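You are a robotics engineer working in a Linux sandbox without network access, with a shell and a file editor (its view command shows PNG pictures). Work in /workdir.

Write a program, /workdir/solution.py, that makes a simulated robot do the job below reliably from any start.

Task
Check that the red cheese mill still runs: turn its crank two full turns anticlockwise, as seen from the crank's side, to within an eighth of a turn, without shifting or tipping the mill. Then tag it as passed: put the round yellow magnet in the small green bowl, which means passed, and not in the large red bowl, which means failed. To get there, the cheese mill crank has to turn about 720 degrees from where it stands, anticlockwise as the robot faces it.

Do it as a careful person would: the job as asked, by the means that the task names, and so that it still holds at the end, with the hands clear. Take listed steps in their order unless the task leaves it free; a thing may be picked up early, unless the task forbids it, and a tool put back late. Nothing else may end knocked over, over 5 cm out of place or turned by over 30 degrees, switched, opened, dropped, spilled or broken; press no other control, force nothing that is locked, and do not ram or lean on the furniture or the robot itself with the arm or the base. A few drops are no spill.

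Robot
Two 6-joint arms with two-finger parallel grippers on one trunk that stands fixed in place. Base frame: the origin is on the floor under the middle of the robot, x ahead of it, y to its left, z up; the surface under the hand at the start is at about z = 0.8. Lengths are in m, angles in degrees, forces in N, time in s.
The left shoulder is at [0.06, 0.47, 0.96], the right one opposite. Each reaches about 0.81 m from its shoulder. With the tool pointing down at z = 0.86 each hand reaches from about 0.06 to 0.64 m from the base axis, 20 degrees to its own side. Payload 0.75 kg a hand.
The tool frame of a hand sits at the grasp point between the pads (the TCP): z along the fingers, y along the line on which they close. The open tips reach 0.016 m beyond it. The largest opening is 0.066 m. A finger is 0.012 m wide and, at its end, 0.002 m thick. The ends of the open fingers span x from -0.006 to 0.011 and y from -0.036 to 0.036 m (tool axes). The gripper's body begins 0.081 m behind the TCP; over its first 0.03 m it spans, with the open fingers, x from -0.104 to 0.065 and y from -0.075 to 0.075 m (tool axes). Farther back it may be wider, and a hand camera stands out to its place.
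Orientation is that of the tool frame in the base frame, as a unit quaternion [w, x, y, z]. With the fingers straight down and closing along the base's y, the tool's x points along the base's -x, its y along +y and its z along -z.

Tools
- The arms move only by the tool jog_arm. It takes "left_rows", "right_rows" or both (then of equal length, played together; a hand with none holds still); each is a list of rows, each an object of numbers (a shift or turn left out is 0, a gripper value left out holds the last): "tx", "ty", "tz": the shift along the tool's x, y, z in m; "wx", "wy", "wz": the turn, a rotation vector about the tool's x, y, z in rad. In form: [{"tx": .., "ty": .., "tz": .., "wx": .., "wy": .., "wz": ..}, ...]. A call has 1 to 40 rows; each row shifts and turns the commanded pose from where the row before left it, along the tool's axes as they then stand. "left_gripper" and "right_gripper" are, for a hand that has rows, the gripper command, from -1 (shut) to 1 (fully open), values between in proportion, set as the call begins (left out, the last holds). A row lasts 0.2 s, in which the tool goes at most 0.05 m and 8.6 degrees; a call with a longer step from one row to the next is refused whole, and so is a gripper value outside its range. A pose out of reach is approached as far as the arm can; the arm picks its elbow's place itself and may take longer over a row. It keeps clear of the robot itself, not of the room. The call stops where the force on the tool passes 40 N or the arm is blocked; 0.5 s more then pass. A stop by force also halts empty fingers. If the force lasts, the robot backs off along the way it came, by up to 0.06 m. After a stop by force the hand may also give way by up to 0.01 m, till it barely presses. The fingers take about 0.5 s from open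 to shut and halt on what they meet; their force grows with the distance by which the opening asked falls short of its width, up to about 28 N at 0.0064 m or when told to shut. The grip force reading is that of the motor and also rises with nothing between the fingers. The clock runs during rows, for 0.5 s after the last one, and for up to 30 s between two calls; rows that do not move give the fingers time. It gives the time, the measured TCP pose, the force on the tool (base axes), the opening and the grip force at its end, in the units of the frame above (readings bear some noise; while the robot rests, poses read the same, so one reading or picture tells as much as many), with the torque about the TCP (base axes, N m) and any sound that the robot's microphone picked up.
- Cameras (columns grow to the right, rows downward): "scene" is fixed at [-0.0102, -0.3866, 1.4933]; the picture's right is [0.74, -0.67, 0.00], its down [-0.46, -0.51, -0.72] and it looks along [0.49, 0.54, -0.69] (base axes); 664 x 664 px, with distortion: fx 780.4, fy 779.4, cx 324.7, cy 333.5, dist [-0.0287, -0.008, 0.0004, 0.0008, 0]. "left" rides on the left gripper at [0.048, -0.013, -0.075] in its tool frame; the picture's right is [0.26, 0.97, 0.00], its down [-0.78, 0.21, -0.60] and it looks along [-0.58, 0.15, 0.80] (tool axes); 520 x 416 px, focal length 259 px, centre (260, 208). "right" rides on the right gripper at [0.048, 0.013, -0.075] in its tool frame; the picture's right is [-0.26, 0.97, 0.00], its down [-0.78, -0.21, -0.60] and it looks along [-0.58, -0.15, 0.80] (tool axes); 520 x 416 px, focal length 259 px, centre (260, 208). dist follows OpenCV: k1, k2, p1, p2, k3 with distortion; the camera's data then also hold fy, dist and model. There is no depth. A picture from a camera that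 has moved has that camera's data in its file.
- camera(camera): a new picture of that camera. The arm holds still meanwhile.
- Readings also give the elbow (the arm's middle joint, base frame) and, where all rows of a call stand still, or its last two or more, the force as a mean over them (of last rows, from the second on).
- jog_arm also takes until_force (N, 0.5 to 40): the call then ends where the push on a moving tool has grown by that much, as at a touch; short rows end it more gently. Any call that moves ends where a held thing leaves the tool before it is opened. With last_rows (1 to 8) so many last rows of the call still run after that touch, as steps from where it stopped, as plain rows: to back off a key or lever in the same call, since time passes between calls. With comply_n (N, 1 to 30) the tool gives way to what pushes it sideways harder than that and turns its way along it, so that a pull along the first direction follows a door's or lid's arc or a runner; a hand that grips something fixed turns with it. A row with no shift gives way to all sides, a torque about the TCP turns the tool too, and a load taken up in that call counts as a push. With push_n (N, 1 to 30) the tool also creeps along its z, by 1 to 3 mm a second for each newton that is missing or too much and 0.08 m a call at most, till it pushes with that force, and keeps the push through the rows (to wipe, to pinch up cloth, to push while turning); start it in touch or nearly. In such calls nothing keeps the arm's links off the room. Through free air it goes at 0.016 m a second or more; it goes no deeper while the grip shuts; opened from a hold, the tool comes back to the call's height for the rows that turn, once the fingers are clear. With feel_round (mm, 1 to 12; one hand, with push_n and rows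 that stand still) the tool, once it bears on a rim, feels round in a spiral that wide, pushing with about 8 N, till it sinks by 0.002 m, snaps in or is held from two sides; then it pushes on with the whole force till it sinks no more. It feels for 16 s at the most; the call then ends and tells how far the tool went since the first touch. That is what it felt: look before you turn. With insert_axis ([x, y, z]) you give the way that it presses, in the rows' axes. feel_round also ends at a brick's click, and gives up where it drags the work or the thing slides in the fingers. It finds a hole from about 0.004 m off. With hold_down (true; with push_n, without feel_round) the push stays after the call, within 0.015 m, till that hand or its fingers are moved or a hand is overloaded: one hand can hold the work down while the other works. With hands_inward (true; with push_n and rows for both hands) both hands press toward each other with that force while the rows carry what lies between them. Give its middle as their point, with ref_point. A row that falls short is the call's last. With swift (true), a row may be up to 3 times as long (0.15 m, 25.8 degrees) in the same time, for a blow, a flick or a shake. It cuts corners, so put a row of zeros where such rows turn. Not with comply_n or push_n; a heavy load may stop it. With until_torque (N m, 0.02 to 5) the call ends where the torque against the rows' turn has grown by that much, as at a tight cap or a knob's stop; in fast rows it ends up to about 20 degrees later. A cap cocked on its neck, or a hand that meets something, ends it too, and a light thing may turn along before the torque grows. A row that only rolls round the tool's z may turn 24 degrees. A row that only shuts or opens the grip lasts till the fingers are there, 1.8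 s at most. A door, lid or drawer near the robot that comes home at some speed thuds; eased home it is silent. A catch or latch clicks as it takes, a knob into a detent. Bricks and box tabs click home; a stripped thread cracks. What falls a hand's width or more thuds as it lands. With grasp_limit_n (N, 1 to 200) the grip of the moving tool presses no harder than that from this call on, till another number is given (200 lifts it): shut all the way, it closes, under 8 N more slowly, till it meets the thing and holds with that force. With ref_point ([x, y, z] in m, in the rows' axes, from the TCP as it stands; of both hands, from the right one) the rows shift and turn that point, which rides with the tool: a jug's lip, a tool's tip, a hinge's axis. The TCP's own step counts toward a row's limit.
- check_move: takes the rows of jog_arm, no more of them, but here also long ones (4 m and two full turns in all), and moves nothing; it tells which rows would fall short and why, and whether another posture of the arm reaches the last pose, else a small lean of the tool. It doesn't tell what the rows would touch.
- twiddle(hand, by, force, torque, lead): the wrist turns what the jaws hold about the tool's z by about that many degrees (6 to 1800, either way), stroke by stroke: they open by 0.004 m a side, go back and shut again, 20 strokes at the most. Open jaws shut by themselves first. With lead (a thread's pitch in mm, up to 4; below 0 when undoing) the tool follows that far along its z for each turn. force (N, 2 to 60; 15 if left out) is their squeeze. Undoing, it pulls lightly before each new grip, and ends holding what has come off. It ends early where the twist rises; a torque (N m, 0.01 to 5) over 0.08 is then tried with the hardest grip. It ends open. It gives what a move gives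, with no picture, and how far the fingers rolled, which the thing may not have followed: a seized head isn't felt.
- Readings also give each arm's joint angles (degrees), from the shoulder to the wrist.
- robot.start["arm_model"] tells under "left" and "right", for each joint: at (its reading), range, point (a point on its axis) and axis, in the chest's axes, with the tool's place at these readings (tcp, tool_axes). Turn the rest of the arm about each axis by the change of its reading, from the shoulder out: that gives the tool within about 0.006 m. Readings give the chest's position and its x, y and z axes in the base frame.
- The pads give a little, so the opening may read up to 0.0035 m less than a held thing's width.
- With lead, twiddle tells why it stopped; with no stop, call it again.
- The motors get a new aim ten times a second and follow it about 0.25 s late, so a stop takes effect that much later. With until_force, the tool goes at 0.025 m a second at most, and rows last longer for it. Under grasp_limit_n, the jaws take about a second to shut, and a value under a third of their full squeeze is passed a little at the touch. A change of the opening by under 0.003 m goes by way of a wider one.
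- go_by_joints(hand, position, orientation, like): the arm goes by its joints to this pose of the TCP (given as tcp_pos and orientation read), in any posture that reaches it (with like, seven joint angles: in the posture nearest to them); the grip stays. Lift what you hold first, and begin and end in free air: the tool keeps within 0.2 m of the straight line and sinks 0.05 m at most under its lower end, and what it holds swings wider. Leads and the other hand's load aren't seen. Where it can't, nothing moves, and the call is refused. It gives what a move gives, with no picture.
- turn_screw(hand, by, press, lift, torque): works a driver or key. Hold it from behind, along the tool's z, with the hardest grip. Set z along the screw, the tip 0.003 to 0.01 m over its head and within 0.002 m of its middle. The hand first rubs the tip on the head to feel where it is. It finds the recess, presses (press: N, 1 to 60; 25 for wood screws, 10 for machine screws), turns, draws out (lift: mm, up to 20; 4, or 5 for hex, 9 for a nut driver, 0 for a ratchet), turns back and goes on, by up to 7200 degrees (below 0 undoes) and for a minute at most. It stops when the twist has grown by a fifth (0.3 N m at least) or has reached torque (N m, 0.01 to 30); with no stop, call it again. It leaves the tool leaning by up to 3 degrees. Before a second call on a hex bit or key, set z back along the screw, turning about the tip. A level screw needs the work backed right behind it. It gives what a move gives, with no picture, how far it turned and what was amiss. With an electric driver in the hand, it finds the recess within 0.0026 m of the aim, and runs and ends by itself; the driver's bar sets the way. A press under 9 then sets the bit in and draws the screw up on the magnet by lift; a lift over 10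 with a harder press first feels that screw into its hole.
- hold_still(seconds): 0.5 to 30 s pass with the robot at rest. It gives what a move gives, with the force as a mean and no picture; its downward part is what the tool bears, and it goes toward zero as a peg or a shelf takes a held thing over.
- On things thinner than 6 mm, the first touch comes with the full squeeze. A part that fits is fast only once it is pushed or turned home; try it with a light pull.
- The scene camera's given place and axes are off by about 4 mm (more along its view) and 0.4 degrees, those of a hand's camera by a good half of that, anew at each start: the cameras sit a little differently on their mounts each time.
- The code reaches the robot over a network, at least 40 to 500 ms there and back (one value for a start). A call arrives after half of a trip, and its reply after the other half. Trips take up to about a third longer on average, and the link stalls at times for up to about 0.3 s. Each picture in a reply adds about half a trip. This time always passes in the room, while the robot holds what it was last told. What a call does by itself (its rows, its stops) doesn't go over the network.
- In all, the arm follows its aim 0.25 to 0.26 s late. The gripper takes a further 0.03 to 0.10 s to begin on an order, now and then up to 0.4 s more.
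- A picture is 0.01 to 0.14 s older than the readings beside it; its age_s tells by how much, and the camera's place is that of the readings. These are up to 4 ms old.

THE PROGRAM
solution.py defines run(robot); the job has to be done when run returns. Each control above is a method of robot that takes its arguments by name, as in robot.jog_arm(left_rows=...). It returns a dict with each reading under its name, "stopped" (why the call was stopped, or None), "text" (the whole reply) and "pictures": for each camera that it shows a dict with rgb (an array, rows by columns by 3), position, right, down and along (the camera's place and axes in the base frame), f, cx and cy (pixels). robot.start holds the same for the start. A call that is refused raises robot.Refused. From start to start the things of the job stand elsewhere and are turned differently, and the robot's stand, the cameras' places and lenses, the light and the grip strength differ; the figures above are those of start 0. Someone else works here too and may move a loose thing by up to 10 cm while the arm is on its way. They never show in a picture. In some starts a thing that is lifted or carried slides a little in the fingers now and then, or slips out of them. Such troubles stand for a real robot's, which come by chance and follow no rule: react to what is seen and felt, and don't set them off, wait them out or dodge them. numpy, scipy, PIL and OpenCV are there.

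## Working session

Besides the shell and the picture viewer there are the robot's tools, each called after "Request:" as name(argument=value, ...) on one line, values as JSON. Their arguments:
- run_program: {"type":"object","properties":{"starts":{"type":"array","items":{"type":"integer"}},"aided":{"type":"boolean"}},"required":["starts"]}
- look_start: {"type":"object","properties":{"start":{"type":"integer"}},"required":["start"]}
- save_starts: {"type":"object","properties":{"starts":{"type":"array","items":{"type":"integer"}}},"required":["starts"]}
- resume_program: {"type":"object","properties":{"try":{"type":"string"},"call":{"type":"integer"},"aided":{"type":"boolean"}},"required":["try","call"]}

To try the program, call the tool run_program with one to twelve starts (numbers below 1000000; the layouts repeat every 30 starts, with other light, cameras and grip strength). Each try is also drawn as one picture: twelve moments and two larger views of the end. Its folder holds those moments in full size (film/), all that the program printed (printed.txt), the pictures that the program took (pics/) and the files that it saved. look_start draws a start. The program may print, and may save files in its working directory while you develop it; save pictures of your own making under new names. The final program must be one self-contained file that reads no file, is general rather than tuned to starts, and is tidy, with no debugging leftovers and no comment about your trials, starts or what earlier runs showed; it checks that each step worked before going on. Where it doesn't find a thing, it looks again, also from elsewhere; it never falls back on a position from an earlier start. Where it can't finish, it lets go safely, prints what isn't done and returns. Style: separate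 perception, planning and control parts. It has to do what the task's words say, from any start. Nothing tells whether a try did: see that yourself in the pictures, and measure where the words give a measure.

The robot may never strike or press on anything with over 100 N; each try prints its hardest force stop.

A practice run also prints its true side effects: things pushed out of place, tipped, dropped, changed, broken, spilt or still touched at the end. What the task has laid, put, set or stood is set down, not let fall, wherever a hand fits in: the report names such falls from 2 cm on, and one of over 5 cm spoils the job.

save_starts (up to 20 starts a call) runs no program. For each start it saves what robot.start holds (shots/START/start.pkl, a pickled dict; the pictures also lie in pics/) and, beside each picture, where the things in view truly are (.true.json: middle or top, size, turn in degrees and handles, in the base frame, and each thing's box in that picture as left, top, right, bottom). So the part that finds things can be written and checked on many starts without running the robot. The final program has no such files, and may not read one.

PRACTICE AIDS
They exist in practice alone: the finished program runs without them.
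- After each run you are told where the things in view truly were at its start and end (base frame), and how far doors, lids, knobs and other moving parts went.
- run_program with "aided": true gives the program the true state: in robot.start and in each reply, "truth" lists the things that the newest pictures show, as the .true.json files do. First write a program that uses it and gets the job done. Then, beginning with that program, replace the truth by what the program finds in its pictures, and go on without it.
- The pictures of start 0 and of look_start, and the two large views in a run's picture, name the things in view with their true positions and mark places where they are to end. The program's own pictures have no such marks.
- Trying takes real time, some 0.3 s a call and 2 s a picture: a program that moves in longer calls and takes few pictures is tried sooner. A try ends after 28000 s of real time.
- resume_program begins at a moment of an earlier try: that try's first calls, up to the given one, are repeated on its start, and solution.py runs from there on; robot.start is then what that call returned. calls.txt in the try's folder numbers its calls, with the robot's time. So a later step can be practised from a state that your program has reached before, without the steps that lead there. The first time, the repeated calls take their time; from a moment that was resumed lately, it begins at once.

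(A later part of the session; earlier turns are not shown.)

```bash
cd /workdir && ls && wc -l src/*.py && cat build.sh && cat src/60_reach.py
```

```text
build.sh
calib.py
calib2.py
calib3.py
clean.py
dbg.py
dev.py
drop.py
exp.py
kin0.py
lay.py
lib0.py
lp.py
m0.png
m1.png
m2.png
mont.py
per0.py
pics
runs
shots
sn.sh
solution.py
src
src_bak14
start0
summ.py
t.py
t10.py
t11.py
t12.py
t13.py
t14.py
t15.py
t16.py
t17.py
t18.py
t2.py
t3.py
t4.py
t5.py
t6.py
t7.py
t8.py
t9.py
tagdata.pkl
tagdata2.pkl
v.png
v2.png
v3.png
   71 src/10_head.py
  103 src/20_things.py
  192 src/30_view.py
   75 src/40_find.py
  126 src/45_round.py
   87 src/50_kin.py
   96 src/55_crankplan.py
  179 src/60_reach.py
  126 src/70_arm.py
  118 src/80_crank.py
  179 src/85_tag.py
   17 src/95_main.py
 1369 total
#!/bin/bash
cd /workdir; cat src/*.py > clean.py
if [ "$1" = final ]; then cp clean.py solution.py; else (cat clean.py; [ "$1" = tag ] && echo "_SKIP_CRANK = True" || echo "_SKIP_CRANK = False"; cat dev.py) > solution.py; fi
python3 -c "import solution"
# ======================================================================================
# Planning: reaching among the things
# ======================================================================================

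PICK_OPENING, RELEASE_OPENING = 0.054, 0.036
FINGERTIP = np.array([[-0.004, 0.0, 0.016], [0.009, 0.0, 0.016]])
BOWL_WALL = np.array([[0.45, 0.0], [0.7, 0.28], [1.0, 1.0]])
BOWL_HALF_THICKNESS = 0.003
MILL_BALLS = np.array([[0, -0.03, 0.0, 0.06], [0, -0.03, 0.06, 0.035], [0, -0.03, 0.09, 0.035],
                       [0, -0.03, 0.148, 0.05], [0, 0.01, 0.148, 0.05], [0, 0.05, 0.148, 0.05],
                       [0, 0.015, 0.215, 0.052], [-0.056, 0, 0.125, 0.03], [-0.088, 0, 0.088, 0.028]])


def block(low, high):
    steps = [np.linspace(a, b, int((b - a) / 0.02) + 2) for a, b in zip(low, high)]
    return np.stack(np.meshgrid(*steps), axis=-1).reshape(-1, 3)


HAND_BODY = np.vstack([block((-0.03, -0.075, -0.11), (0.03, 0.075, -0.08)),
                       block((-0.125, -0.025, -0.14), (-0.05, 0.025, -0.085)),
                       block((0.04, -0.025, -0.1), (0.065, 0.025, -0.075)),
                       block((-0.04, -0.045, -0.23), (0.04, 0.045, -0.11))])


def finger_points(opening):
    """Both fingers in the tool frame; they widen and thicken behind their tips."""
    return np.array([[0.0025 + across * min(0.0065 + 0.4 * back, 0.03),
                      side * (opening / 2 + outer * min(0.002 + 0.32 * back, 0.022)), 0.016 - back]
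                     for back in np.arange(0, 0.1, 0.004)
                     for across in (-1, 0, 1) for outer in (0, 1) for side in (-1, 1)])


def distance_to(thing, points):
    """The least distance between the points and a bowl or the mill, with its crank hanging down."""
    if isinstance(thing, MillBody):
        return (cdist(points, thing.place(MILL_BALLS[:, :3])) - MILL_BALLS[:, 3]).min()
    x, y, z = (points - thing.p).T
    flat, wall = np.column_stack([np.hypot(x, y), z]), BOWL_WALL * [thing.RADIUS, thing.HEIGHT]
    gaps = []
    for start, side in zip(wall, np.diff(wall, axis=0)):
        along = np.clip((flat - start) @ side / (side @ side), 0, 1)
        gaps.append(np.linalg.norm(flat - start - along[:, None] * side, axis=1).min())
    return min(gaps) - BOWL_HALF_THICKNESS


def room(layout, p, R, fingers, into=None):
    """The hand's distance from the things and the counter; the fingers may go into one of them.

    Nothing is known of the space behind the farthest thing, so a wall is taken to stand there.
    """
    body, fingers = HAND_BODY @ R.T + p, fingers @ R.T + p
    hand = np.vstack([body, fingers])
    wall = max(thing.p[0] + thing.RADIUS for thing in layout.things.values())
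    gaps = [wall - hand[:, 0].max(), (body if into else hand)[:, 2].min() - layout.counter_z()]
    gaps += [distance_to(thing, body if kind is into else hand)
             for kind, thing in layout.things.items() if kind is not Magnet]
    return min(gaps)


def pick_offset(lean):
    """From the magnet's foot to the TCP, with the fingertips on the counter; and a cost.

    Leaning fingers grip with their rear corners, so their tips go a little past the middle.
    """
    tips = FINGERTIP @ leaning(0, lean).T
    return np.array([0.00012 * lean - tips[:, 0].mean(), 0, -tips[:, 2].min()]), 0.00015 * abs(lean)


def place_offset(lean, held):
    """From the bowl's foot to the TCP, with the held points as deep in it as the fingers allow."""
    R, bowl = leaning(0, lean), GreenBowl(np.zeros(3), np.eye(3))
    magnet = held @ R.T
    points = np.vstack([magnet, finger_points(RELEASE_OPENING) @ R.T])
    foot = np.append(magnet[:, :2].mean(axis=0), magnet[:, 2].min())
    for height in np.arange(0.013, 0.06, 0.001):
        for ahead in np.sign(lean) * np.array([0.0, 0.004, 0.008, 0.012]):
            offset = np.array([ahead, 0, height]) - foot
            if distance_to(bowl, points + offset) > 0.005:
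                return offset, height
    raise Failed("the hand does not fit into the bowl")


def viewing_offset(lean):
    """From a spot on the counter to a TCP from which the camera sees it past the fingers."""
    return leaning(0, lean) @ [0.02, 0, -0.25], 0.0002 * abs(lean - 15)


@dataclass(frozen=True)
class Reach:
    """How the tool comes at a spot: along the fingers, to end at an offset from it."""
    R: np.ndarray
    offset: np.ndarray
    merit: float

    def pose(self, spot, standoff=0.0):
        return spot + self.offset - standoff * self.R[:, 2], self.R

    def miss(self, p, spot, standoff):
        """How far the TCP is from its place; along the fingers it matters less."""
        return np.linalg.norm(self.R.T @ (self.pose(spot, standoff)[0] - p) * [1, 1, 0.4])


class ReachPlanner:
    """Plans poses and routes for one arm, wrist pitched down, that keep the hand off the things."""

    LEANS = (0, 10, -10, 20, -20, 25, -25, 30, -30, 35, -35, 40, -40, 45, -45, 50, 55, 60, 65)
    AMPLE_ROOM = 0.03
    ROUTE_MARGINS = (0.035, 0.02, 0.01)

    def __init__(self, kinematics, layout, fingers):
        self.kinematics, self.layout, self.fingers = kinematics, layout, fingers

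    def joints(self, p, R, spare=0.008):
        """Joint angles for a pose, with so much of the arm's length to spare; or None."""
        arm = self.kinematics
        if np.linalg.norm(arm.wrist_of(p, R) - arm.shoulder) > arm.upper_arm + arm.forearm - spare:
            return None
        q = arm.inverse(p, R, flipped=False)
        return q if arm.allows(q, 4.0) and q[4] > 12 else None

    def room_for(self, reach, spot, into, standoff, spare=0.008):
        """The least room on the way in from the standoff; -1 if the arm cannot go it."""
        poses = [reach.pose(spot, back) for back in np.linspace(0, standoff, 3)]
        if any(self.joints(p, R, spare) is None for p, R in poses):
            return -1.0
        return min(room(self.layout, p, R, self.fingers, into) for p, R in poses)

    def best_reach(self, spot, offset_for, into=None, standoff=0.0, unlike=()):
        """The reach with the most room, the least cost and the least twisted wrist; or None.

        At the magnet the fingers had best close along the counter, whose edge could catch one of them.
        """
        best = None
        for lean in self.LEANS:
            offset, cost = offset_for(lean)
            for azimuth in range(-180, 180, 10):
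                reach = Reach(leaning(azimuth, lean), turn(UP, azimuth) @ offset, 0.0)
                q = self.joints(*reach.pose(spot))
                if q is None or any(angle_between(reach.R, other.R) < 18 for other in unlike):
                    continue
                merit = -cost - 0.00004 * (abs(q[3]) + abs(q[5]))
                if into is Magnet:
                    merit -= 0.015 * np.sin(np.radians(azimuth)) ** 2
                if best is None or merit > best.merit:
                    free = self.room_for(reach, spot, into, standoff)
                    merit -= max(self.AMPLE_ROOM - free, 0) ** 2 / self.AMPLE_ROOM * 1.5
                    if free > 0 and (best is None or merit > best.merit):
                        best = replace(reach, merit=merit)
        return best

    def retreats(self, q):
        """Joint paths that draw the tool back along its fingers by various lengths."""
        p, R = self.kinematics.forward(q)
        paths = (self.kinematics.line(q, p - back * R[:, 2], R) for back in np.arange(0.0, 0.21, 0.02))
        return [path for path in paths if path is not None]

    def route(self, start, p, R):
        """A joint path to a pose, drawn back at either end as far as it takes to pass the things."""
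        end = self.joints(p, R, 0.0)
        if end is None:
            return None
        pairs = sorted(product(self.retreats(start), self.retreats(end)), key=lambda pair: sum(map(len, pair)))
        for margin in self.ROUTE_MARGINS:
            for leave, arrive in pairs:
                crossing = map(self.kinematics.forward, np.linspace(leave[-1], arrive[-1], 25))
                if all(room(self.layout, *pose, self.fingers) > margin for pose in crossing):
                    return leave + arrive[::-1] + [end]
        return None

    def route_or_detour(self, start, goal, via):
        """The route to the goal pose, by way of another pose if need be; or None."""
        direct = self.route(start, *goal)
        if direct is not None:
            return direct
        there = self.route(start, *via)
        onward = there and self.route(there[-1], *goal)
        return onward and there + onward
```

```bash
cd /workdir && cat src/70_arm.py src/85_tag.py src/95_main.py
```

```text
# ======================================================================================
# Control: one arm
# ======================================================================================

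FULL_OPENING = 0.066
DEAD_BAND = np.array([0.2, 1.0, 0.48, 0.22, 0.25, 0.22])
MOST_ROWS = 40


class Arm:
    """Moves one arm along joint paths, allowing for the dead band that friction gives each joint."""

    def __init__(self, robot, side):
        self.robot, self.side = robot, side
        self.kinematics = Kinematics(robot.start, side)
        self.rest = (np.array([0.2, 0.3 if side == "left" else -0.33, 1.1]), leaning(0, 0))
        self.reply = robot.start
        self.reset_command()

    def reading(self, name):
        return self.reply[f"{self.side}_{name}"]

    def pose(self):
        w, x, y, z = self.reading("orientation")
        return np.array(self.reading("tcp_pos")), Rotation.from_quat([x, y, z, w]).as_matrix()

    def joints(self):
        """From the pose where that agrees with the joint readings, as it is read more finely."""
        read = np.array(self.reading("joint angles"))[JOINTS]
        solved = self.kinematics.inverse(*self.pose(), read[4] < 0)
        return solved if solved is not None and np.abs(solved - read).max() < 1 else read

    def opening(self):
        return self.reading("gripper_width")

    def look(self, camera):
        return View(self.robot.camera(camera=camera)["pictures"][camera], camera)

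    def reset_command(self):
        self.command = self.joints()
        self.slack = np.zeros(6)

    def call(self, control, **arguments):
        """After a stop the robot commands the pose that it has got to."""
        try:
            self.reply = control(**arguments)
        except self.robot.Refused as refusal:
            raise Failed(f"a move of the {self.side} arm was refused: {refusal}") from refusal
        if self.reply["stopped"]:
            self.reset_command()
            raise Failed(f"the {self.side} arm was stopped: {self.reply['stopped']}")

    def jog(self, commands, **options):
        """Play commanded joint angles as rows."""
        rows, (p, R) = [], self.kinematics.forward(self.command)
        for q in commands:
            p_next, R_next = self.kinematics.forward(q)
            step = np.append(R.T @ (p_next - p), Rotation.from_matrix(R.T @ R_next).as_rotvec())
            rows.append(dict(zip(("tx", "ty", "tz", "wx", "wy", "wz"), map(float, step))))
            p, R = p_next, R_next
        lag = self.command - self.joints()
        self.call(self.robot.jog_arm, **{f"{self.side}_rows": rows}, **options)
        self.command = commands[-1]
        self.slack = np.clip(self.slack + self.command - self.joints() - lag, -DEAD_BAND, DEAD_BAND)

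    def subdivide(self, start, path, step, angle):
        """Split a joint path so that the tool goes at most step and turns at most angle in a row."""
        fine = []
        for q in path:
            (p0, R0), (p1, R1) = self.kinematics.forward(start), self.kinematics.forward(q)
            swing = max(angle_between(R0, R1), np.abs(q - start).max() / 1.3)
            count = int(max(np.linalg.norm(p1 - p0) / step, swing / angle)) + 1
            fine += [start + (q - start) * k / count for k in range(1, count + 1)]
            start = q
        return fine

    def follow(self, path, step=0.021):
        """Go through a list of joint angles, the tool going at most step in a row."""
        here = self.joints()
        slack, sag = self.slack, self.command - here - self.slack
        commands = []
        for q in self.subdivide(here, path, step, 6.0):
            slack = np.clip(slack + 25 * DEAD_BAND * (q - here), -DEAD_BAND, DEAD_BAND)
            commands.append(q + sag + slack)
            here = q
        commands = self.subdivide(self.command, commands, 0.04, 7.5)
        for first in range(0, len(commands), MOST_ROWS):
            self.jog(commands[first:first + MOST_ROWS])

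    def line_to(self, p, R):
        path = self.kinematics.line(self.joints(), p, R)
        if path is None:
            raise Failed(f"the {self.side} arm cannot go straight to {np.round(p, 2)}")
        return path

    def move(self, p, R, step=0.021):
        self.follow(self.line_to(p, R), step)

    def change_posture(self, p, R, flipped):
        """Go to a pose by the joints, as is needed to flip the wrist."""
        q = self.kinematics.inverse(p, R, flipped)
        x, y, z, w = Rotation.from_matrix(R).as_quat().tolist()
        self.call(self.robot.go_by_joints, hand=self.side, position=p.tolist(), orientation=[w, x, y, z],
                  like=np.insert(q, 2, 0.0).tolist())
        self.reset_command()
        if np.abs(self.command - q).max() > 15:
            raise Failed(f"the {self.side} arm did not change its posture")
        self.command = q

    def touch_down(self):
        """Creep along the fingers till they bear lightly on what is before them."""
        for _ in range(4):
            (p, R), before, slack = self.kinematics.forward(self.command), self.pose()[0], self.slack
            self.jog([self.command] * 10, push_n=3.0)
            advance = self.pose()[0] - before
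            command = self.kinematics.inverse(p + advance, R, self.command[4] < 0)
            self.command, self.slack = self.joints() if command is None else command, slack
            if advance @ R[:, 2] < 0.002:
                return
        raise Failed(f"the {self.side} hand does not meet the counter")

    def grip(self, opening):
        order = float(np.clip(2 * opening / FULL_OPENING - 1, -1, 1))
        self.jog([self.command] * 3, **{f"{self.side}_gripper": order})


# ======================================================================================
# Control: putting the magnet in the green bowl
# ======================================================================================

class TagJob:
    """Finds the magnet and the bowls, picks the magnet up, sets it down and looks that it is in."""

    ATTEMPTS = 7
    SEARCH_SPOTS = [(0.5, -0.25), (0.5, -0.02), (0.35, -0.2), (0.35, 0.08), (0.62, -0.2), (0.5, -0.45),
                    (0.62, -0.02), (0.35, -0.42), (0.35, 0.28)]
    PICK_STAGES = ((0.09, 0.015), (0.035, 0.006), (0.01, 0.004))
    PLACE_STAGES = ((0.08, 0.015), (0.06, 0.005))

    def __init__(self, arms, mill):
        self.arms, self.arm = arms, arms[0]
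        self.layout = Layout(mill)
        self.held = None

    def planner(self, arm=None):
        fingers = finger_points(PICK_OPENING if self.held is None else RELEASE_OPENING)
        points = fingers if self.held is None else np.vstack([fingers, self.held])
        return ReachPlanner((arm or self.arm).kinematics, self.layout, points)

    def check_hold(self):
        if self.held is not None and self.arm.opening() < 1.2 * Magnet.RADIUS:
            self.held = None
            raise Failed("the magnet is not in the fingers")

    def follow(self, path, step):
        try:
            self.arm.follow(path, step)
        finally:
            self.check_hold()

    def move(self, p, R, step):
        self.follow(self.arm.line_to(p, R), step)

    def travel(self, p, R):
        path = self.planner().route_or_detour(self.arm.joints(), (p, R), self.arm.rest)
        if path is None:
            raise Failed("there is no way for the hand past the things")
        self.follow(path, 0.021)

    def look(self, camera, aim=None):
        kinds = [GreenBowl, RedBowl, MillBody] + ([Magnet] if self.held is None else [])
        return self.layout.update(self.arm.look(camera), kinds, aim)

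    def use(self, arm):
        """Go on with this arm; the other one rests."""
        if arm is not self.arm:
            self.travel(*self.arm.rest)
            self.layout.shift(-self.layout.offset)
            self.arm = arm

    def look_at_spot(self, spot, arms):
        for arm in arms:
            reach = self.planner(arm).best_reach(spot, viewing_offset)
            if reach is not None:
                self.use(arm)
                self.travel(*reach.pose(spot))
                return self.look(arm.side)
        return set()

    def search(self, wanted, arms):
        """Look for these kinds by the scene camera, then by a hand from one place after another."""
        missing = set(wanted) - self.look("scene")
        spots = [self.layout[kind].p for kind in (GreenBowl, Magnet, RedBowl) if kind in self.layout.things]
        for spot in spots + [np.array([x, y, COUNTER_Z]) for x, y in self.SEARCH_SPOTS]:
            if not missing or self.layout.tagged:
                return
            missing -= self.look_at_spot(spot, arms)
        for kind in missing - {RedBowl} if not self.layout.tagged else ():
            raise Failed(f"the {kind.NAME} was not found")

    def choose_arm(self):
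        """The arm that does best at the harder of the two reaches."""
        held = self.magnet_in_hand(leaning(0, 20), pick_offset(20)[0])
        merits = {}
        for arm in self.arms:
            reaches = [self.planner(arm).best_reach(self.layout[Magnet].p, pick_offset, Magnet, 0.09),
                       self.planner(arm).best_reach(self.layout[GreenBowl].p, lambda lean: place_offset(lean, held),
                                                    GreenBowl, 0.08)]
            if None not in reaches:
                merits[arm] = min(reach.merit for reach in reaches)
        if not merits:
            raise Failed("neither arm reaches both the magnet and the green bowl")
        self.use(max(merits, key=merits.get))

    @staticmethod
    def magnet_in_hand(R, offset):
        return (Magnet.PARTS[0][1] - offset) @ R

    def close_in(self, kind, offset_for, stages):
        """Come at a thing by stages of (standoff, tolerance), looking at each; start anew if it moves."""
        reach, stage, tries, first, blind = None, 0, 0, stages[0][0], []
        for _ in range(16):
            spot = self.layout[kind].p
            if reach is None or self.planner().room_for(reach, spot, kind, first, 0.003) < -0.003:
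                reach, stage = self.planner().best_reach(spot, offset_for, kind, first, blind), 0
                if reach is None:
                    raise Failed(f"the hand cannot get at the {kind.NAME}")
            standoff, tolerance = stages[stage]
            if stage == 0:
                self.travel(*reach.pose(spot, standoff))
            else:
                self.move(*reach.pose(spot, standoff), 0.006)
            if kind not in self.look(self.arm.side, kind):
                self.search({kind}, [self.arm])
                unmoved = np.linalg.norm(self.layout[kind].p - spot) < 0.03
                blind, reach = blind + [reach] if unmoved else [], None
                continue
            miss = reach.miss(self.arm.pose()[0], self.layout[kind].p, standoff)
            tries += 1
            if miss > 0.025 and stage > 0:
                reach = None
            elif miss < tolerance * (1 if tries < 3 else 1.6):
                stage, tries = stage + 1, 0
                if stage == len(stages):
                    return reach
        raise Failed(f"the hand does not line up with the {kind.NAME}")

    def pick(self):
        self.arm.grip(PICK_OPENING)
        reach = self.close_in(Magnet, pick_offset, self.PICK_STAGES)
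        self.arm.touch_down()
        self.arm.grip(0.0)
        p, R = self.arm.pose()
        self.held = self.magnet_in_hand(reach.R, reach.offset)
        self.move(p + 0.02 * UP, R, 0.006)

    def place(self):
        reach = self.close_in(GreenBowl, lambda lean: place_offset(lean, self.held), self.PLACE_STAGES)
        bowl = self.layout[GreenBowl].p
        self.move(*reach.pose(bowl), 0.005)
        self.release()
        self.move(*reach.pose(bowl, self.PLACE_STAGES[0][0]), 0.008)
        self.look(self.arm.side, GreenBowl)

    def release(self):
        self.held = None
        self.arm.grip(RELEASE_OPENING)

    def put_back(self):
        """Set a held magnet down on the counter where it lay or, failing that, nearer to the mill."""
        for spot in np.linspace(self.layout[Magnet].p, self.layout[MillBody].p, 8):
            reach = self.planner().best_reach(spot, pick_offset, Magnet, 0.05)
            if reach is not None:
                self.travel(*reach.pose(spot, 0.05))
                self.move(*reach.pose(spot, 0.01), 0.005)
                self.arm.touch_down()
                return self.release()
        raise Failed("there is no room to put the magnet back")

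    def withdraw(self):
        if self.held is not None:
            self.put_back()
        self.travel(*self.arm.rest)
        self.arm.grip(FULL_OPENING)

    def attempt(self):
        self.search({Magnet, GreenBowl} | ({RedBowl} - set(self.layout.things)), self.arms)
        if not self.layout.tagged:
            self.choose_arm()
            self.pick()
            self.place()

    def run(self):
        trouble = "the magnet does not show in the green bowl"
        for _ in range(self.ATTEMPTS):
            for step in (self.attempt, self.withdraw):
                try:
                    step()
                except Failed as failure:
                    trouble = failure
            if self.layout.tagged:
                return
        raise Failed(trouble)


def run(robot):
    left, right = Arm(robot, "left"), Arm(robot, "right")
    crank = CrankJob(left)
    try:
        for arm in (right, left):
            arm.move(*arm.rest)
        crank.run()
    except Failed as failure:
        print(f"Not done: the crank has turned {crank.turned():.0f} of {WANTED_TURN:.0f} degrees "
              f"and the mill is not tagged ({failure}).")
        return
    try:
        TagJob([right, left], crank.mill).run()
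    except Failed as failure:
        print(f"Not done: the crank is turned, but the magnet is not in the green bowl ({failure}).")
        return
    print(f"Done: the crank has turned {crank.turned():.0f} degrees and the magnet lies in the green bowl.")
```

```bash
cd /workdir && cat src/10_head.py src/20_things.py src/50_kin.py src/45_round.py; cat dev.py drop.py sn.sh t16.py
```

```text
"""Turn the cheese mill's crank twice, then put the yellow magnet in the green bowl.

The mill stands loose, so its knob is never clamped: one finger of the open hand pushes it round
while the hand rolls along with the crank. The magnet is pinched off the counter, lowered into the
bowl and then looked for there. Hand cameras guide every contact, because the fingers lie up to a
few centimetres from where the joint readings put them.

Units: metres and degrees. A pose is a position p and a rotation matrix R in the base frame.
"""
from dataclasses import dataclass, replace
from itertools import product

import cv2
import numpy as np
from scipy.spatial.distance import cdist
from scipy.spatial.transform import Rotation

COUNTER_Z = 0.8
WANTED_TURN = 720.0
UP = np.array([0.0, 0.0, 1.0])


class Failed(Exception):
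    """A step could not be done."""


# ======================================================================================
# Geometry
# ======================================================================================

def unit(v):
    return np.asarray(v, float) / np.linalg.norm(v)


def turn(axis, angle):
    return Rotation.from_rotvec(unit(axis) * np.radians(angle)).as_matrix()


def wrap(angle):
    return (angle + 180.0) % 360.0 - 180.0


def signed_angle(a, b, axis):
    """The angle about the unit axis that takes a toward b."""
    a, b = a - axis * (a @ axis), b - axis * (b @ axis)
    return np.degrees(np.arctan2(np.cross(a, b) @ axis, a @ b))


def angle_between(R1, R2):
    return np.degrees(np.arccos(np.clip((np.trace(R1.T @ R2) - 1) / 2, -1, 1)))


def frame(z, toward_x):
    """The rotation with this z axis whose x axis lies nearest to toward_x."""
    z = unit(z)
    y = unit(np.cross(z, toward_x))
    return np.column_stack([np.cross(y, z), y, z])


def ring(axis, centre, radius, count=36):
    """Points of a circle about the x, y or z axis (0, 1 or 2)."""
    angle = np.linspace(0, 2 * np.pi, count, endpoint=False)
    flat = radius * np.column_stack([np.zeros(count), np.cos(angle), np.sin(angle)])
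    return np.roll(flat, axis, axis=1) + centre


def lathe(axis, through, profile):
    """Points of a turned shape from its profile of (place along the axis, radius)."""
    return np.vstack([ring(axis, np.add(through, np.eye(3)[axis] * at), r) for at, r in profile])


# ======================================================================================
# Perception: the things, as convex parts of one colour each
# ======================================================================================

@dataclass(frozen=True)
class Part:
    """The convex hull of some points; one in front is covered by no other part."""
    colour: str
    points: np.ndarray
    in_front: bool = False


@dataclass(frozen=True)
class Thing:
    """Something that stands on the counter; its own frame has its origin there, z up."""
    p: np.ndarray
    R: np.ndarray

    def place(self, points):
        return np.asarray(points) @ self.R.T + self.p

    def parts(self):
        return [Part(colour, self.place(points)) for colour, points in self.PARTS]

    def shifted(self, shift):
        return replace(self, p=self.p + shift)

    def moved(self, change, about):
        """Shifted by change[:3] and turned about a point by the rotation vector change[3:6]."""
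        spin = Rotation.from_rotvec(change[3:6], degrees=True).as_matrix()
        return replace(self, p=about + spin @ (self.p - about) + change[:3], R=spin @ self.R)


class MillBody(Thing):
    """The mill without its crank, which lies on the -x side."""
    RADIUS = 0.0573
    SHAFT_Z = 0.148
    FOOT = np.array([0.0, -0.0305, 0.0])
    PARTS = [
        ("red", lathe(2, FOOT, [(0.0125, 0.0515), (0.053, 0.026)])),
        ("red", lathe(2, FOOT, [(0.048, 0.0275), (0.135, 0.0243)])),
        ("red", lathe(1, [0, 0, SHAFT_Z], [(-0.05, 0.041), (0.073, 0.041)])),
        ("red", np.vstack([ring(2, [x, y, z], 0.008, 8) for x in (-0.024, 0.024)
                           for y in (-0.0095, 0.0385) for z in (0.18, 0.245)])),
        ("black", lathe(2, FOOT, [(0.001, RADIUS), (0.0165, RADIUS)])),
    ]


@dataclass(frozen=True)
class Mill(MillBody):
    """The mill with its crank, whose angle counts anticlockwise from hanging down."""
    angle: float

    CRANK_RADIUS = 0.06
    ROD_X = -0.056
    KNOB_X = -0.088
    KNOB = lathe(0, np.zeros(3), [(-0.021, 0.0073), (-0.018, 0.0103), (0.018, 0.0103), (0.02, 0.009)])

    def parts(self):
        return super().parts() + [Part("black", self.knob_points(self.angle), in_front=True)]

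    def moved(self, change, about):
        return replace(super().moved(change, about), angle=self.angle + change[6])

    def axis(self):
        """The shaft's direction, out of the mill."""
        return -self.R[:, 0]

    def hub(self):
        """The middle of the circle that the knob runs on."""
        return self.place([self.KNOB_X, 0, self.SHAFT_Z])

    def radial(self, angle):
        return self.R @ [0, -np.sin(np.radians(angle)), -np.cos(np.radians(angle))]

    def knob(self, angle):
        return self.hub() + self.CRANK_RADIUS * self.radial(angle)

    def knob_points(self, angle):
        return self.knob(angle) + self.KNOB @ self.R.T

    def rod_points(self, angle):
        """The stretch of the steel rod that lies before the red drum."""
        start = self.place([self.ROD_X, 0, self.SHAFT_Z])
        return start + np.outer(np.linspace(0.005, 0.035, 10), self.radial(angle))


class Magnet(Thing):
    NAME, COLOUR, RADIUS, HEIGHT = "magnet", "yellow", 0.015, 0.009
    PARTS = [(COLOUR, lathe(2, np.zeros(3), [(0.001, 0.0125), (0.004, 0.0147), (0.0075, 0.0148), (HEIGHT, 0.0134)]))]


class GreenBowl(Thing):
    """Known by its rim alone, as its glazed outside mirrors the counter."""
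    NAME, COLOUR, RADIUS, HEIGHT = "green bowl", "green", 0.0445, 0.041
    PARTS = [(COLOUR, lathe(2, np.zeros(3), [(0.037, 0.0425), (HEIGHT, RADIUS)]))]


class RedBowl(Thing):
    NAME, COLOUR, RADIUS, HEIGHT = "red bowl", "red", 0.085, 0.071
    PARTS = [(COLOUR, lathe(2, np.zeros(3), [(0.002, 0.036), (0.02, 0.061), (0.066, 0.084), (HEIGHT, RADIUS)]))]


# ======================================================================================
# Planning: kinematics
# ======================================================================================

JOINTS = [0, 1, 3, 4, 5, 6]


class Kinematics:
    """One arm in the base frame. Joints: waist, shoulder, elbow, forearm roll, pitch, roll."""

    def __init__(self, start, side):
        model = start["arm_model"][side]
        chest, origin = np.array(start["chest axes"]).T, np.array(start["chest position"])
        self.limits = np.array(model["range"])[JOINTS]
        self.points = np.array(model["point"])[JOINTS] @ chest.T + origin
        self.axes = np.array([unit(chest @ model["axis"][j]) for j in JOINTS])
        self.tcp = chest @ model["tcp"] + origin
        self.tool = Rotation.from_matrix(chest @ np.array(model["tool_axes"]).T).as_matrix()
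        self.points, self.axes, self.tcp, self.tool = self.chain(-np.array(model["at"])[JOINTS])
        self.shoulder, self.elbow, self.wrist = self.points[[1, 2, 4]]
        self.upper_arm = np.linalg.norm(self.elbow - self.shoulder)
        self.forearm = np.linalg.norm(self.wrist - self.elbow)
        self.wrist_in_tool = self.tool.T @ (self.wrist - self.tcp)

    def chain(self, q):
        """The joints' points and axes and the tool's pose at the joint angles q."""
        R, shift = np.eye(3), np.zeros(3)
        steps = Rotation.from_rotvec(self.axes * np.radians(q)[:, None]).as_matrix()
        points, axes = [], []
        for point, axis, step in zip(self.points, self.axes, steps):
            points.append(R @ point + shift)
            axes.append(R @ axis)
            shift = shift + R @ (point - step @ point)
            R = R @ step
        return np.array(points), np.array(axes), R @ self.tcp + shift, R @ self.tool

    def forward(self, q):
        return self.chain(q)[2:]

    def wrist_of(self, p, R):
        return p + R @ self.wrist_in_tool

    def inverse(self, p, R, flipped):
        """Joint angles with the wrist pitched down or (flipped) up; None if it is too far."""
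        reach = self.wrist_of(p, R) - self.shoulder
        cosine = (reach @ reach - self.upper_arm ** 2 - self.forearm ** 2) / (2 * self.upper_arm * self.forearm)
        if abs(cosine) > 1:
            return None
        a, upper, fore = self.axes, self.elbow - self.shoulder, self.wrist - self.elbow
        waist = signed_angle(np.cross(a[1], UP), reach, a[0])
        elbow = np.degrees(np.arccos(cosine)) - signed_angle(upper, fore, a[2])
        shoulder = signed_angle(upper + turn(a[2], elbow) @ fore, turn(a[0], -waist) @ reach, a[1])
        rest = (turn(a[0], waist) @ turn(a[1], shoulder + elbow)).T @ R @ self.tool.T
        pitch = np.degrees(np.arccos(np.clip(a[5] @ rest @ a[5], -1, 1))) * (-1 if flipped else 1)
        twist = signed_angle(turn(a[4], pitch) @ a[5], rest @ a[5], a[3])
        roll = signed_angle(a[4], (turn(a[3], twist) @ turn(a[4], pitch)).T @ rest @ a[4], a[5])
        return np.array([waist, shoulder, elbow, twist, pitch, roll])

    def allows(self, q, margin=3.0):
        return q is not None and bool(((q > self.limits[:, 0] + margin) & (q < self.limits[:, 1] - margin)).all())

    def line(self, q, p, R):
        """The joint path that takes the tool straight from q to a pose; None if there is none.

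        A joint that would pass its limit by a few degrees stays at the limit.
        """
        p0, R0 = self.forward(q)
        spin = Rotation.from_matrix(R0.T @ R).as_rotvec()
        count = int(max(np.linalg.norm(p - p0) / 0.02, angle_between(R0, R) / 5)) + 1
        path = [q]
        for share in np.arange(1, count + 1) / count:
            R_now = R0 @ Rotation.from_rotvec(share * spin).as_matrix()
            q_now = self.inverse(p0 + share * (p - p0), R_now, q[4] < 0)
            if q_now is None:
                return None
            q_now = path[-1] + wrap(q_now - path[-1])
            if not self.allows(q_now, -8.0) or np.abs(q_now - path[-1]).max() > 45:
                return None
            path.append(np.clip(q_now, self.limits[:, 0] + 3, self.limits[:, 1] - 3))
        return path[1:]


def leaning(azimuth, lean):
    """A tool that leans from straight down toward a compass direction, fingers side by side."""
    return turn(UP, azimuth) @ turn([0, 1, 0], -lean) @ np.diag([-1.0, 1.0, -1.0])


# ======================================================================================
# Perception: finding the magnet and the bowls
# ======================================================================================

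def outline_of(view, thing):
    return Silhouette(view, thing.parts()[0].points)


def patches(view, colour):
    """The area and the middle of each patch of a colour."""
    mask = cv2.morphologyEx((view.inside[colour] > 0.6).astype(np.uint8), cv2.MORPH_OPEN, np.ones((3, 3)))
    _, _, stats, middles = cv2.connectedComponentsWithStats(mask)
    return zip(stats[1:, cv2.CC_STAT_AREA], middles[1:])


def patch_guesses(view, kind, count=4):
    """Places on the counter at which patches of the kind's colour have about its size."""
    scored = []
    for area, middle in patches(view, kind.COLOUR):
        ray = view.ray(middle)
        if ray[2] > -0.1:
            continue
        x, y, _ = view.origin + ray * (COUNTER_Z + 0.8 * kind.HEIGHT - view.origin[2]) / ray[2]
        guess = kind(np.array([x, y, COUNTER_Z]), np.eye(3))
        share = area / max(outline_of(view, guess).area, 1.0)
        if 0.15 < x < 0.9 and abs(y) < 0.75 and 0.15 < share < 3.0:
            scored.append((abs(np.log(share)), guess))
    scored.sort(key=lambda pair: pair[0])
    return [guess for _, guess in scored[:count]]


def fit_round(view, guess):
    """The thing fitted from this guess and a score for it, which is 0 if it does not convince."""
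    radius = np.sqrt(outline_of(view, guess).area / np.pi)
    reaches = [int(np.clip(share * radius, 2, 45)) for share in 0.7 * 0.68 ** np.arange(9)]
    spread = [0.03, 0.03, 0.015, 2.0, 2.0, 0] if view.on_hand else [0.04, 0.04, 0.004, 0, 0, 0]
    fit = fit_outline(view, guess, spread, reaches, guess.p)
    outline = outline_of(view, fit.thing).uv
    shown = fit.support / max(len(outline), 1)
    on_counter = abs(fit.thing.p[2] - COUNTER_Z) < (0.06 if view.on_hand else 0.025)
    if not (on_counter and shown >= 0.35 and fit.agreement() >= 0.65):
        return fit.thing, 0.0
    within = 0.4 * outline.mean(axis=0) + 0.6 * outline
    filled, empty = (sample(maps[guess.COLOUR], within).sum() for maps in (view.inside, view.outside))
    return fit.thing, shown * fit.agreement() * (filled > 2 * empty)


def find_round(view, kind, guess=None):
    """The magnet or a bowl, wherever it stands on the counter; or None."""
    guesses = patch_guesses(view, kind)
    if guess is not None and view.shows(view.project(guess.p)[0], -100):
        guesses.append(kind(guess.p, np.eye(3)))
    thing, score = max((fit_round(view, start) for start in guesses), key=lambda pair: pair[1], default=(None, 0))
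    return thing if score > 0 else None


def shows_clearly(view, thing):
    """Whether the view looks well down on the thing and shows most of its outline."""
    steep = unit(view.origin - thing.p)[2] > np.sin(np.radians(25))
    return steep and judge(view, thing).support > 0.55 * len(outline_of(view, thing).uv)


def magnet_shows_in(view, bowl):
    """Whether a good part of the magnet shows through the bowl's opening."""
    opening, whole = outline_of(view, bowl), outline_of(view, Magnet(bowl.p, bowl.R)).area
    return any(0.3 < area / whole < 2.5 and opening.beyond(middle[None])[0] < -0.2 * np.sqrt(whole)
               for area, middle in patches(view, Magnet.COLOUR))


def at_height(thing, z):
    return replace(thing, p=np.append(thing.p[:2], z))


class Layout:
    """Where the things stand. All of them shift along with the error of the working hand."""

    HAND_ERROR = 0.03

    def __init__(self, mill):
        self.things = {MillBody: at_height(MillBody(mill.p, mill.R), COUNTER_Z)}
        self.offset = np.zeros(3)
        self.tagged = False

    def __getitem__(self, kind):
        return self.things[kind]

    def counter_z(self):
        return COUNTER_Z + self.offset[2]

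    def shift(self, shift):
        self.things = {kind: thing.shifted(shift) for kind, thing in self.things.items()}
        self.offset = self.offset + shift

    def find(self, view, kind):
        guess = self.things.get(kind)
        if guess is not None and not view.on_hand:
            guess = at_height(guess.shifted(-self.offset), COUNTER_Z)
        if kind is MillBody:
            return mill_body_at(view, guess) if view.on_hand else find_mill_body(view, guess)
        return find_round(view, kind, guess)

    def update(self, view, kinds, aim=None):
        """Look for these kinds and return those seen."""
        found = {kind: thing for kind in kinds if (thing := self.find(view, kind)) is not None}
        if Magnet in kinds and GreenBowl in found and magnet_shows_in(view, found[GreenBowl]):
            self.tagged = True
        if view.on_hand:
            return self.take_hand_view(view, found, aim)
        self.things.update({kind: thing.shifted(self.offset) for kind, thing in found.items()})
        return set(found)

    def take_hand_view(self, view, found, aim):
        """The kind aimed at is taken as it is seen; a poor sight of another overrules nothing."""
        misses = {kind: thing.p - self[kind].p for kind, thing in found.items() if kind in self.things}
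        agreeing = {kind for kind, miss in misses.items() if np.linalg.norm(miss[:2]) < self.HAND_ERROR}
        taken = {kind for kind, thing in found.items() if kind not in misses or shows_clearly(view, thing)}
        error = np.zeros(3)
        if aim in found:
            self.shift(misses[aim] if aim in agreeing else misses[aim] * UP)
            self.things[aim] = found[aim]
            agreeing.add(aim)
        elif agreeing:
            error = np.mean([misses[kind] for kind in agreeing], axis=0)
        for kind in taken - {aim}:
            self.things[kind] = at_height(found[kind].shifted(-error), self.counter_z())
        return agreeing | taken


# ---- development wrapper (not part of the final program)
import pickle as _pk, traceback as _tb, time as _time
np.set_printoptions(precision=4, suppress=True, linewidth=200)
_LOG = []; _TXT = []; _ST = {}
def note(*a): _TXT.append(' '.join(str(x) for x in a))
def _truth(name):
    for t in _ST.get('truth') or []:
        if name in t['name']: return t
class _Spy:
    def __init__(s, r): s._r = r; s.start = r.start; s.Refused = r.Refused; s.n = 0
    def __getattr__(s, name):
        def call(**kw):
            rep = getattr(s._r, name)(**kw); s.n += 1
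            if rep.get('truth'): _ST['truth'] = rep['truth']
            if 'clock' in rep: _ST['clock'] = rep['clock']
            _ST['n'] = s.n
            _LOG.append(dict(n=s.n, call=name, args=kw, reply=rep))
            if rep.get('stopped'): note('  STOP', s.n, rep['stopped'])
            if 'sound' in rep.get('text', '').lower() or 'hear' in rep.get('text', '').lower():
                note('  SOUND', s.n, [l for l in rep['text'].split('\n') if 'sound' in l.lower() or 'hear' in l.lower()])
            return rep
        return call
def _after(cls, name, fn):
    old = getattr(cls, name)
    def new(self, *a, **k):
        out = old(self, *a, **k); fn(self, out, *a, **k); return out
    setattr(cls, name, new)
def _track(job, ok, expected, within):
    c, m = _truth('crank'), _truth('rotary')
    if job.mill is None: return note('track failed')
    P = job.planner(); w = P.wrist - P.wrist_on_shaft()
    note(f"#{_ST['n']} t={_ST['clock']:.0f} {'' if ok else 'LOST '}exp {expected:.0f} seen {job.mill.angle:.1f}", f"true {c['now']}" if c else '', 'knob', np.round(P.knob_in_hand() * 1000), 'wrist', np.round(job.mill.R.T @ w * 1000),
         'roll', round(job.arm.joints()[5]), (m['centre'][:2], m['yaw'], m['tilt']) if m else '')
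_after(CrankJob, 'track', _track)
def _look(job, seen, camera, aim=None):
    s = f"#{_ST['n']} t={_ST['clock']:.0f} {camera} " + ','.join(sorted(k.__name__ for k in seen)) + f" off {np.round(job.layout.offset*1000)} w {job.arm.opening()}"
    for k, n in ((Magnet, 'magnet'), (GreenBowl, 'ramekin'), (RedBowl, 'mixing')):
        t = _truth(n)
        if k in job.layout.things:
            p = job.layout[k].p - job.layout.offset
            s += f" {k.__name__[0]} {np.round(p[:2], 3)}" + (f" err {np.round((p[:2] - t['centre'][:2]) * 1000)}" if t else '')
    r = _ST.get('reach')
    if aim in seen and r is not None:
        d = r.pose(job.layout[aim].p)[0] - job.arm.pose()[0]
        s += f" | to go tool {np.round(r.R.T @ d * 1000)} dz {d[2]*1000:.0f} F {job.arm.reading('wrist_force')} z {job.arm.pose()[0][2]}"
    note(s, 'TAGGED' if job.layout.tagged else '')
_after(TagJob, 'look', _look)
def _reach(pl, r, spot, offset_for, into=None, standoff=0.0, unlike=()):
    _ST['reach'] = r
    if r is None: return note('  no reach', into and into.__name__)
    az = np.degrees(np.arctan2(-r.R[0, 1], r.R[1, 1])); lean = np.degrees(np.arcsin(-r.R[2, 0]))
    note('  reach', 'L' if pl.kinematics.shoulder[1] > 0 else 'R', into and into.__name__, f"az {az:.0f} lean {lean:.0f} merit {r.merit*1000:.0f} room {pl.room_for(r, spot, into, standoff)*1000:.0f} cost {offset_for(lean)[1]*1000:.0f}")
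_after(ReachPlanner, 'best_reach', _reach)
_after(Arm, 'grip', lambda a, o, opening: note(f"  #{_ST['n']} grip {opening} -> {a.opening()}", a.pose()[0], a.reading('wrist_force')))
_after(Arm, 'jog', lambda a, o, c, **k: 'push_n' in k and note(f"    #{_ST['n']} push", a.pose()[0], a.reading('wrist_force')))
_after(Arm, 'touch_down', lambda a, o: note(f"  #{_ST['n']} touch", a.pose()[0], a.reading('wrist_force'), a.reply['text'][:0]))
def _init(self, *a): Exception.__init__(self, *a); note('  FAILED', *a)
Failed.__init__ = _init
if _SKIP_CRANK:
    def _nocrank(self):
        self.mill = self.first = Mill(np.array([0.56, 0.15, 0.8]), np.eye(3), 0.0)
        for cam in ('left', 'scene'):
            b = find_mill_body(View(self.arm.robot.start['pictures'][cam], cam))
            if b is not None: self.mill = self.first = Mill(b.p, b.R, 0.0)
    CrankJob.run = _nocrank
_run = run
def run(robot):
    t0 = _time.process_time()
    try: _run(_Spy(robot))
    except Exception: print(_tb.format_exc())
    finally:
        note('cpu', _time.process_time() - t0)
        _pk.dump((robot.start, _LOG), open('log.pkl', 'wb')); open('notes.txt', 'w').write('\n'.join(_TXT) + '\n')

_pick = TagJob.pick
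_dropped = []
def _pick_and_drop(self):
    _pick(self)
    if _dropped: return
    _dropped.append(1)
    rng = np.random.default_rng(int(abs(self.arm.robot.start['left_tcp_pos'][0]) * 1e6))
    p, R = self.arm.pose()
    if _MODE == 'bowl':
        spot = self.layout[RedBowl].p + np.append(rng.uniform(-0.03, 0.03, 2), 0.125)
        r = self.planner().best_reach(spot, lambda lean: (np.zeros(3), 0.0001 * abs(lean)))
        self.travel(*r.pose(spot))
    else:
        self.move(p + 0.1 * UP, R, 0.01)
        self.move(p + 0.1 * UP, R @ turn([1, 0, 0], rng.choice([-1, 1]) * 25), 0.01)
    self.arm.grip(0.036); self.arm.grip(0.0)
TagJob.pick = _pick_and_drop
#!/bin/bash
for r in "$@"; do echo "== $r"; sed -E 's/ M \[.*(\| to go)/ \1/; s/ R \[[^]]*\]( err \[[^]]*\])?//; s/stopped in row//; s/; the commanded pose.*//' runs/$r/notes.txt | cut -c1-190; done
from dbg import *
import lay,time
from multiprocessing import Pool
class FakeArm(Arm):
    def __init__(s,st,side):
        s.side=side;s.kinematics=Kinematics(st,side)
        s.rest=(np.array([0.2, 0.3 if side == "left" else -0.33, 1.1]), leaning(0, 0));s.q=s.kinematics.inverse(*s.rest,False);s.w=0.066;s.paths=[]
    def pose(s): return s.kinematics.forward(s.q)
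    def joints(s): return s.q
    def follow(s,path,step=0): s.paths.append(path);s.q=path[-1]
    def touch_down(s): p,R=s.pose();s.move(p+0.01*R[:,2],R)
    def grip(s,o): s.w=max(o,0.028)
    def opening(s): return s.w
def one(seed):
    rng=np.random.default_rng(seed);s=seed%30;d=dict(lay.L[s]);st=pickle.load(open(f'shots/{s}/start.pkl','rb'))
    if 'magnet' not in d or 'ramekin' not in d: return None
    if 'bowl' not in d: d['bowl']=d['ramekin']+[0,-0.3]
    rad=dict(magnet=0.015,ramekin=0.045,bowl=0.085);which='magnet' if rng.random()<0.6 else 'ramekin'
    for _ in range(200):
        a=rng.uniform(0,7);c=d[which]+rng.uniform(0.05,0.1)*np.array([np.cos(a),np.sin(a)]);m=d['mill'];r=rad[which]
        ok=all(np.linalg.norm(c-d[k])>r+rad[k]+0.008 for k in rad if k!=which) and m[0]-0.24+r<c[0]<m[0]+0.145-r
        gap=np.linalg.norm(np.maximum(np.abs(c-(m+[-0.025,0]))-[0.085,0.08],0))
        if ok and gap>r+0.008: d[which]=c;break
    g=lambda k:np.append(d[k],0.8)
    job=TagJob([FakeArm(st,'right'),FakeArm(st,'left')],Mill(g('mill')+[0,0.006,0],turn(UP,0),0.))
    def look(camera,aim=None):
        for K,k in ((Magnet,'magnet'),(GreenBowl,'ramekin'),(RedBowl,'bowl')): job.layout.things[K]=K(g(k)+rng.normal(0,0.001,3),np.eye(3))
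        return {Magnet,GreenBowl,RedBowl}
    job.look=look;t=time.time();out='ok'
    try: job.attempt();job.withdraw()
    except Failed as f: out=str(f)
    n=lambda a,b:round(float(np.linalg.norm(d[a]-d[b])),3)
    return seed,out,which,d[which].round(3),job.arm.side,dict(mg=n('magnet','ramekin'),mr=n('magnet','bowl'),mm=n('magnet','mill'),gr=n('ramekin','bowl'),gm=n('ramekin','mill')),d['mill'],round(time.time()-t,1)
if __name__=='__main__':
    a,b=int(sys.argv[1]),int(sys.argv[2]);R=[r for r in Pool(2).map(one,range(a,b) if len(sys.argv)==3 else map(int,sys.argv[1:])) if r]
    for r in R:
        if r[1]!='ok': print(*r)
    print(len(R),sum(r[1]=='ok' for r in R),'max t',max(r[-1] for r in R),'mean',np.mean([r[-1] for r in R]))
```

```bash
cd /workdir && ls runs | tail -30; ./sn.sh runs/023_start57 | head -120
```

```text
020_start92
020_start94
020_start96
020_start98
021_start42
021_start76
021_start77
021_start79
021_start80
021_start81
021_start84
021_start87
021_start91
021_start95
021_start97
021_start99
022_start45
022_start54
022_start57
022_start58
022_start60
022_start62
023_start45
023_start57
023_start58
023_start60
023_start62
023_start64
023_start66
023_start69
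== runs/023_start57sed: can't read runs/runs/023_start57/notes.txt: No such file or directory
```

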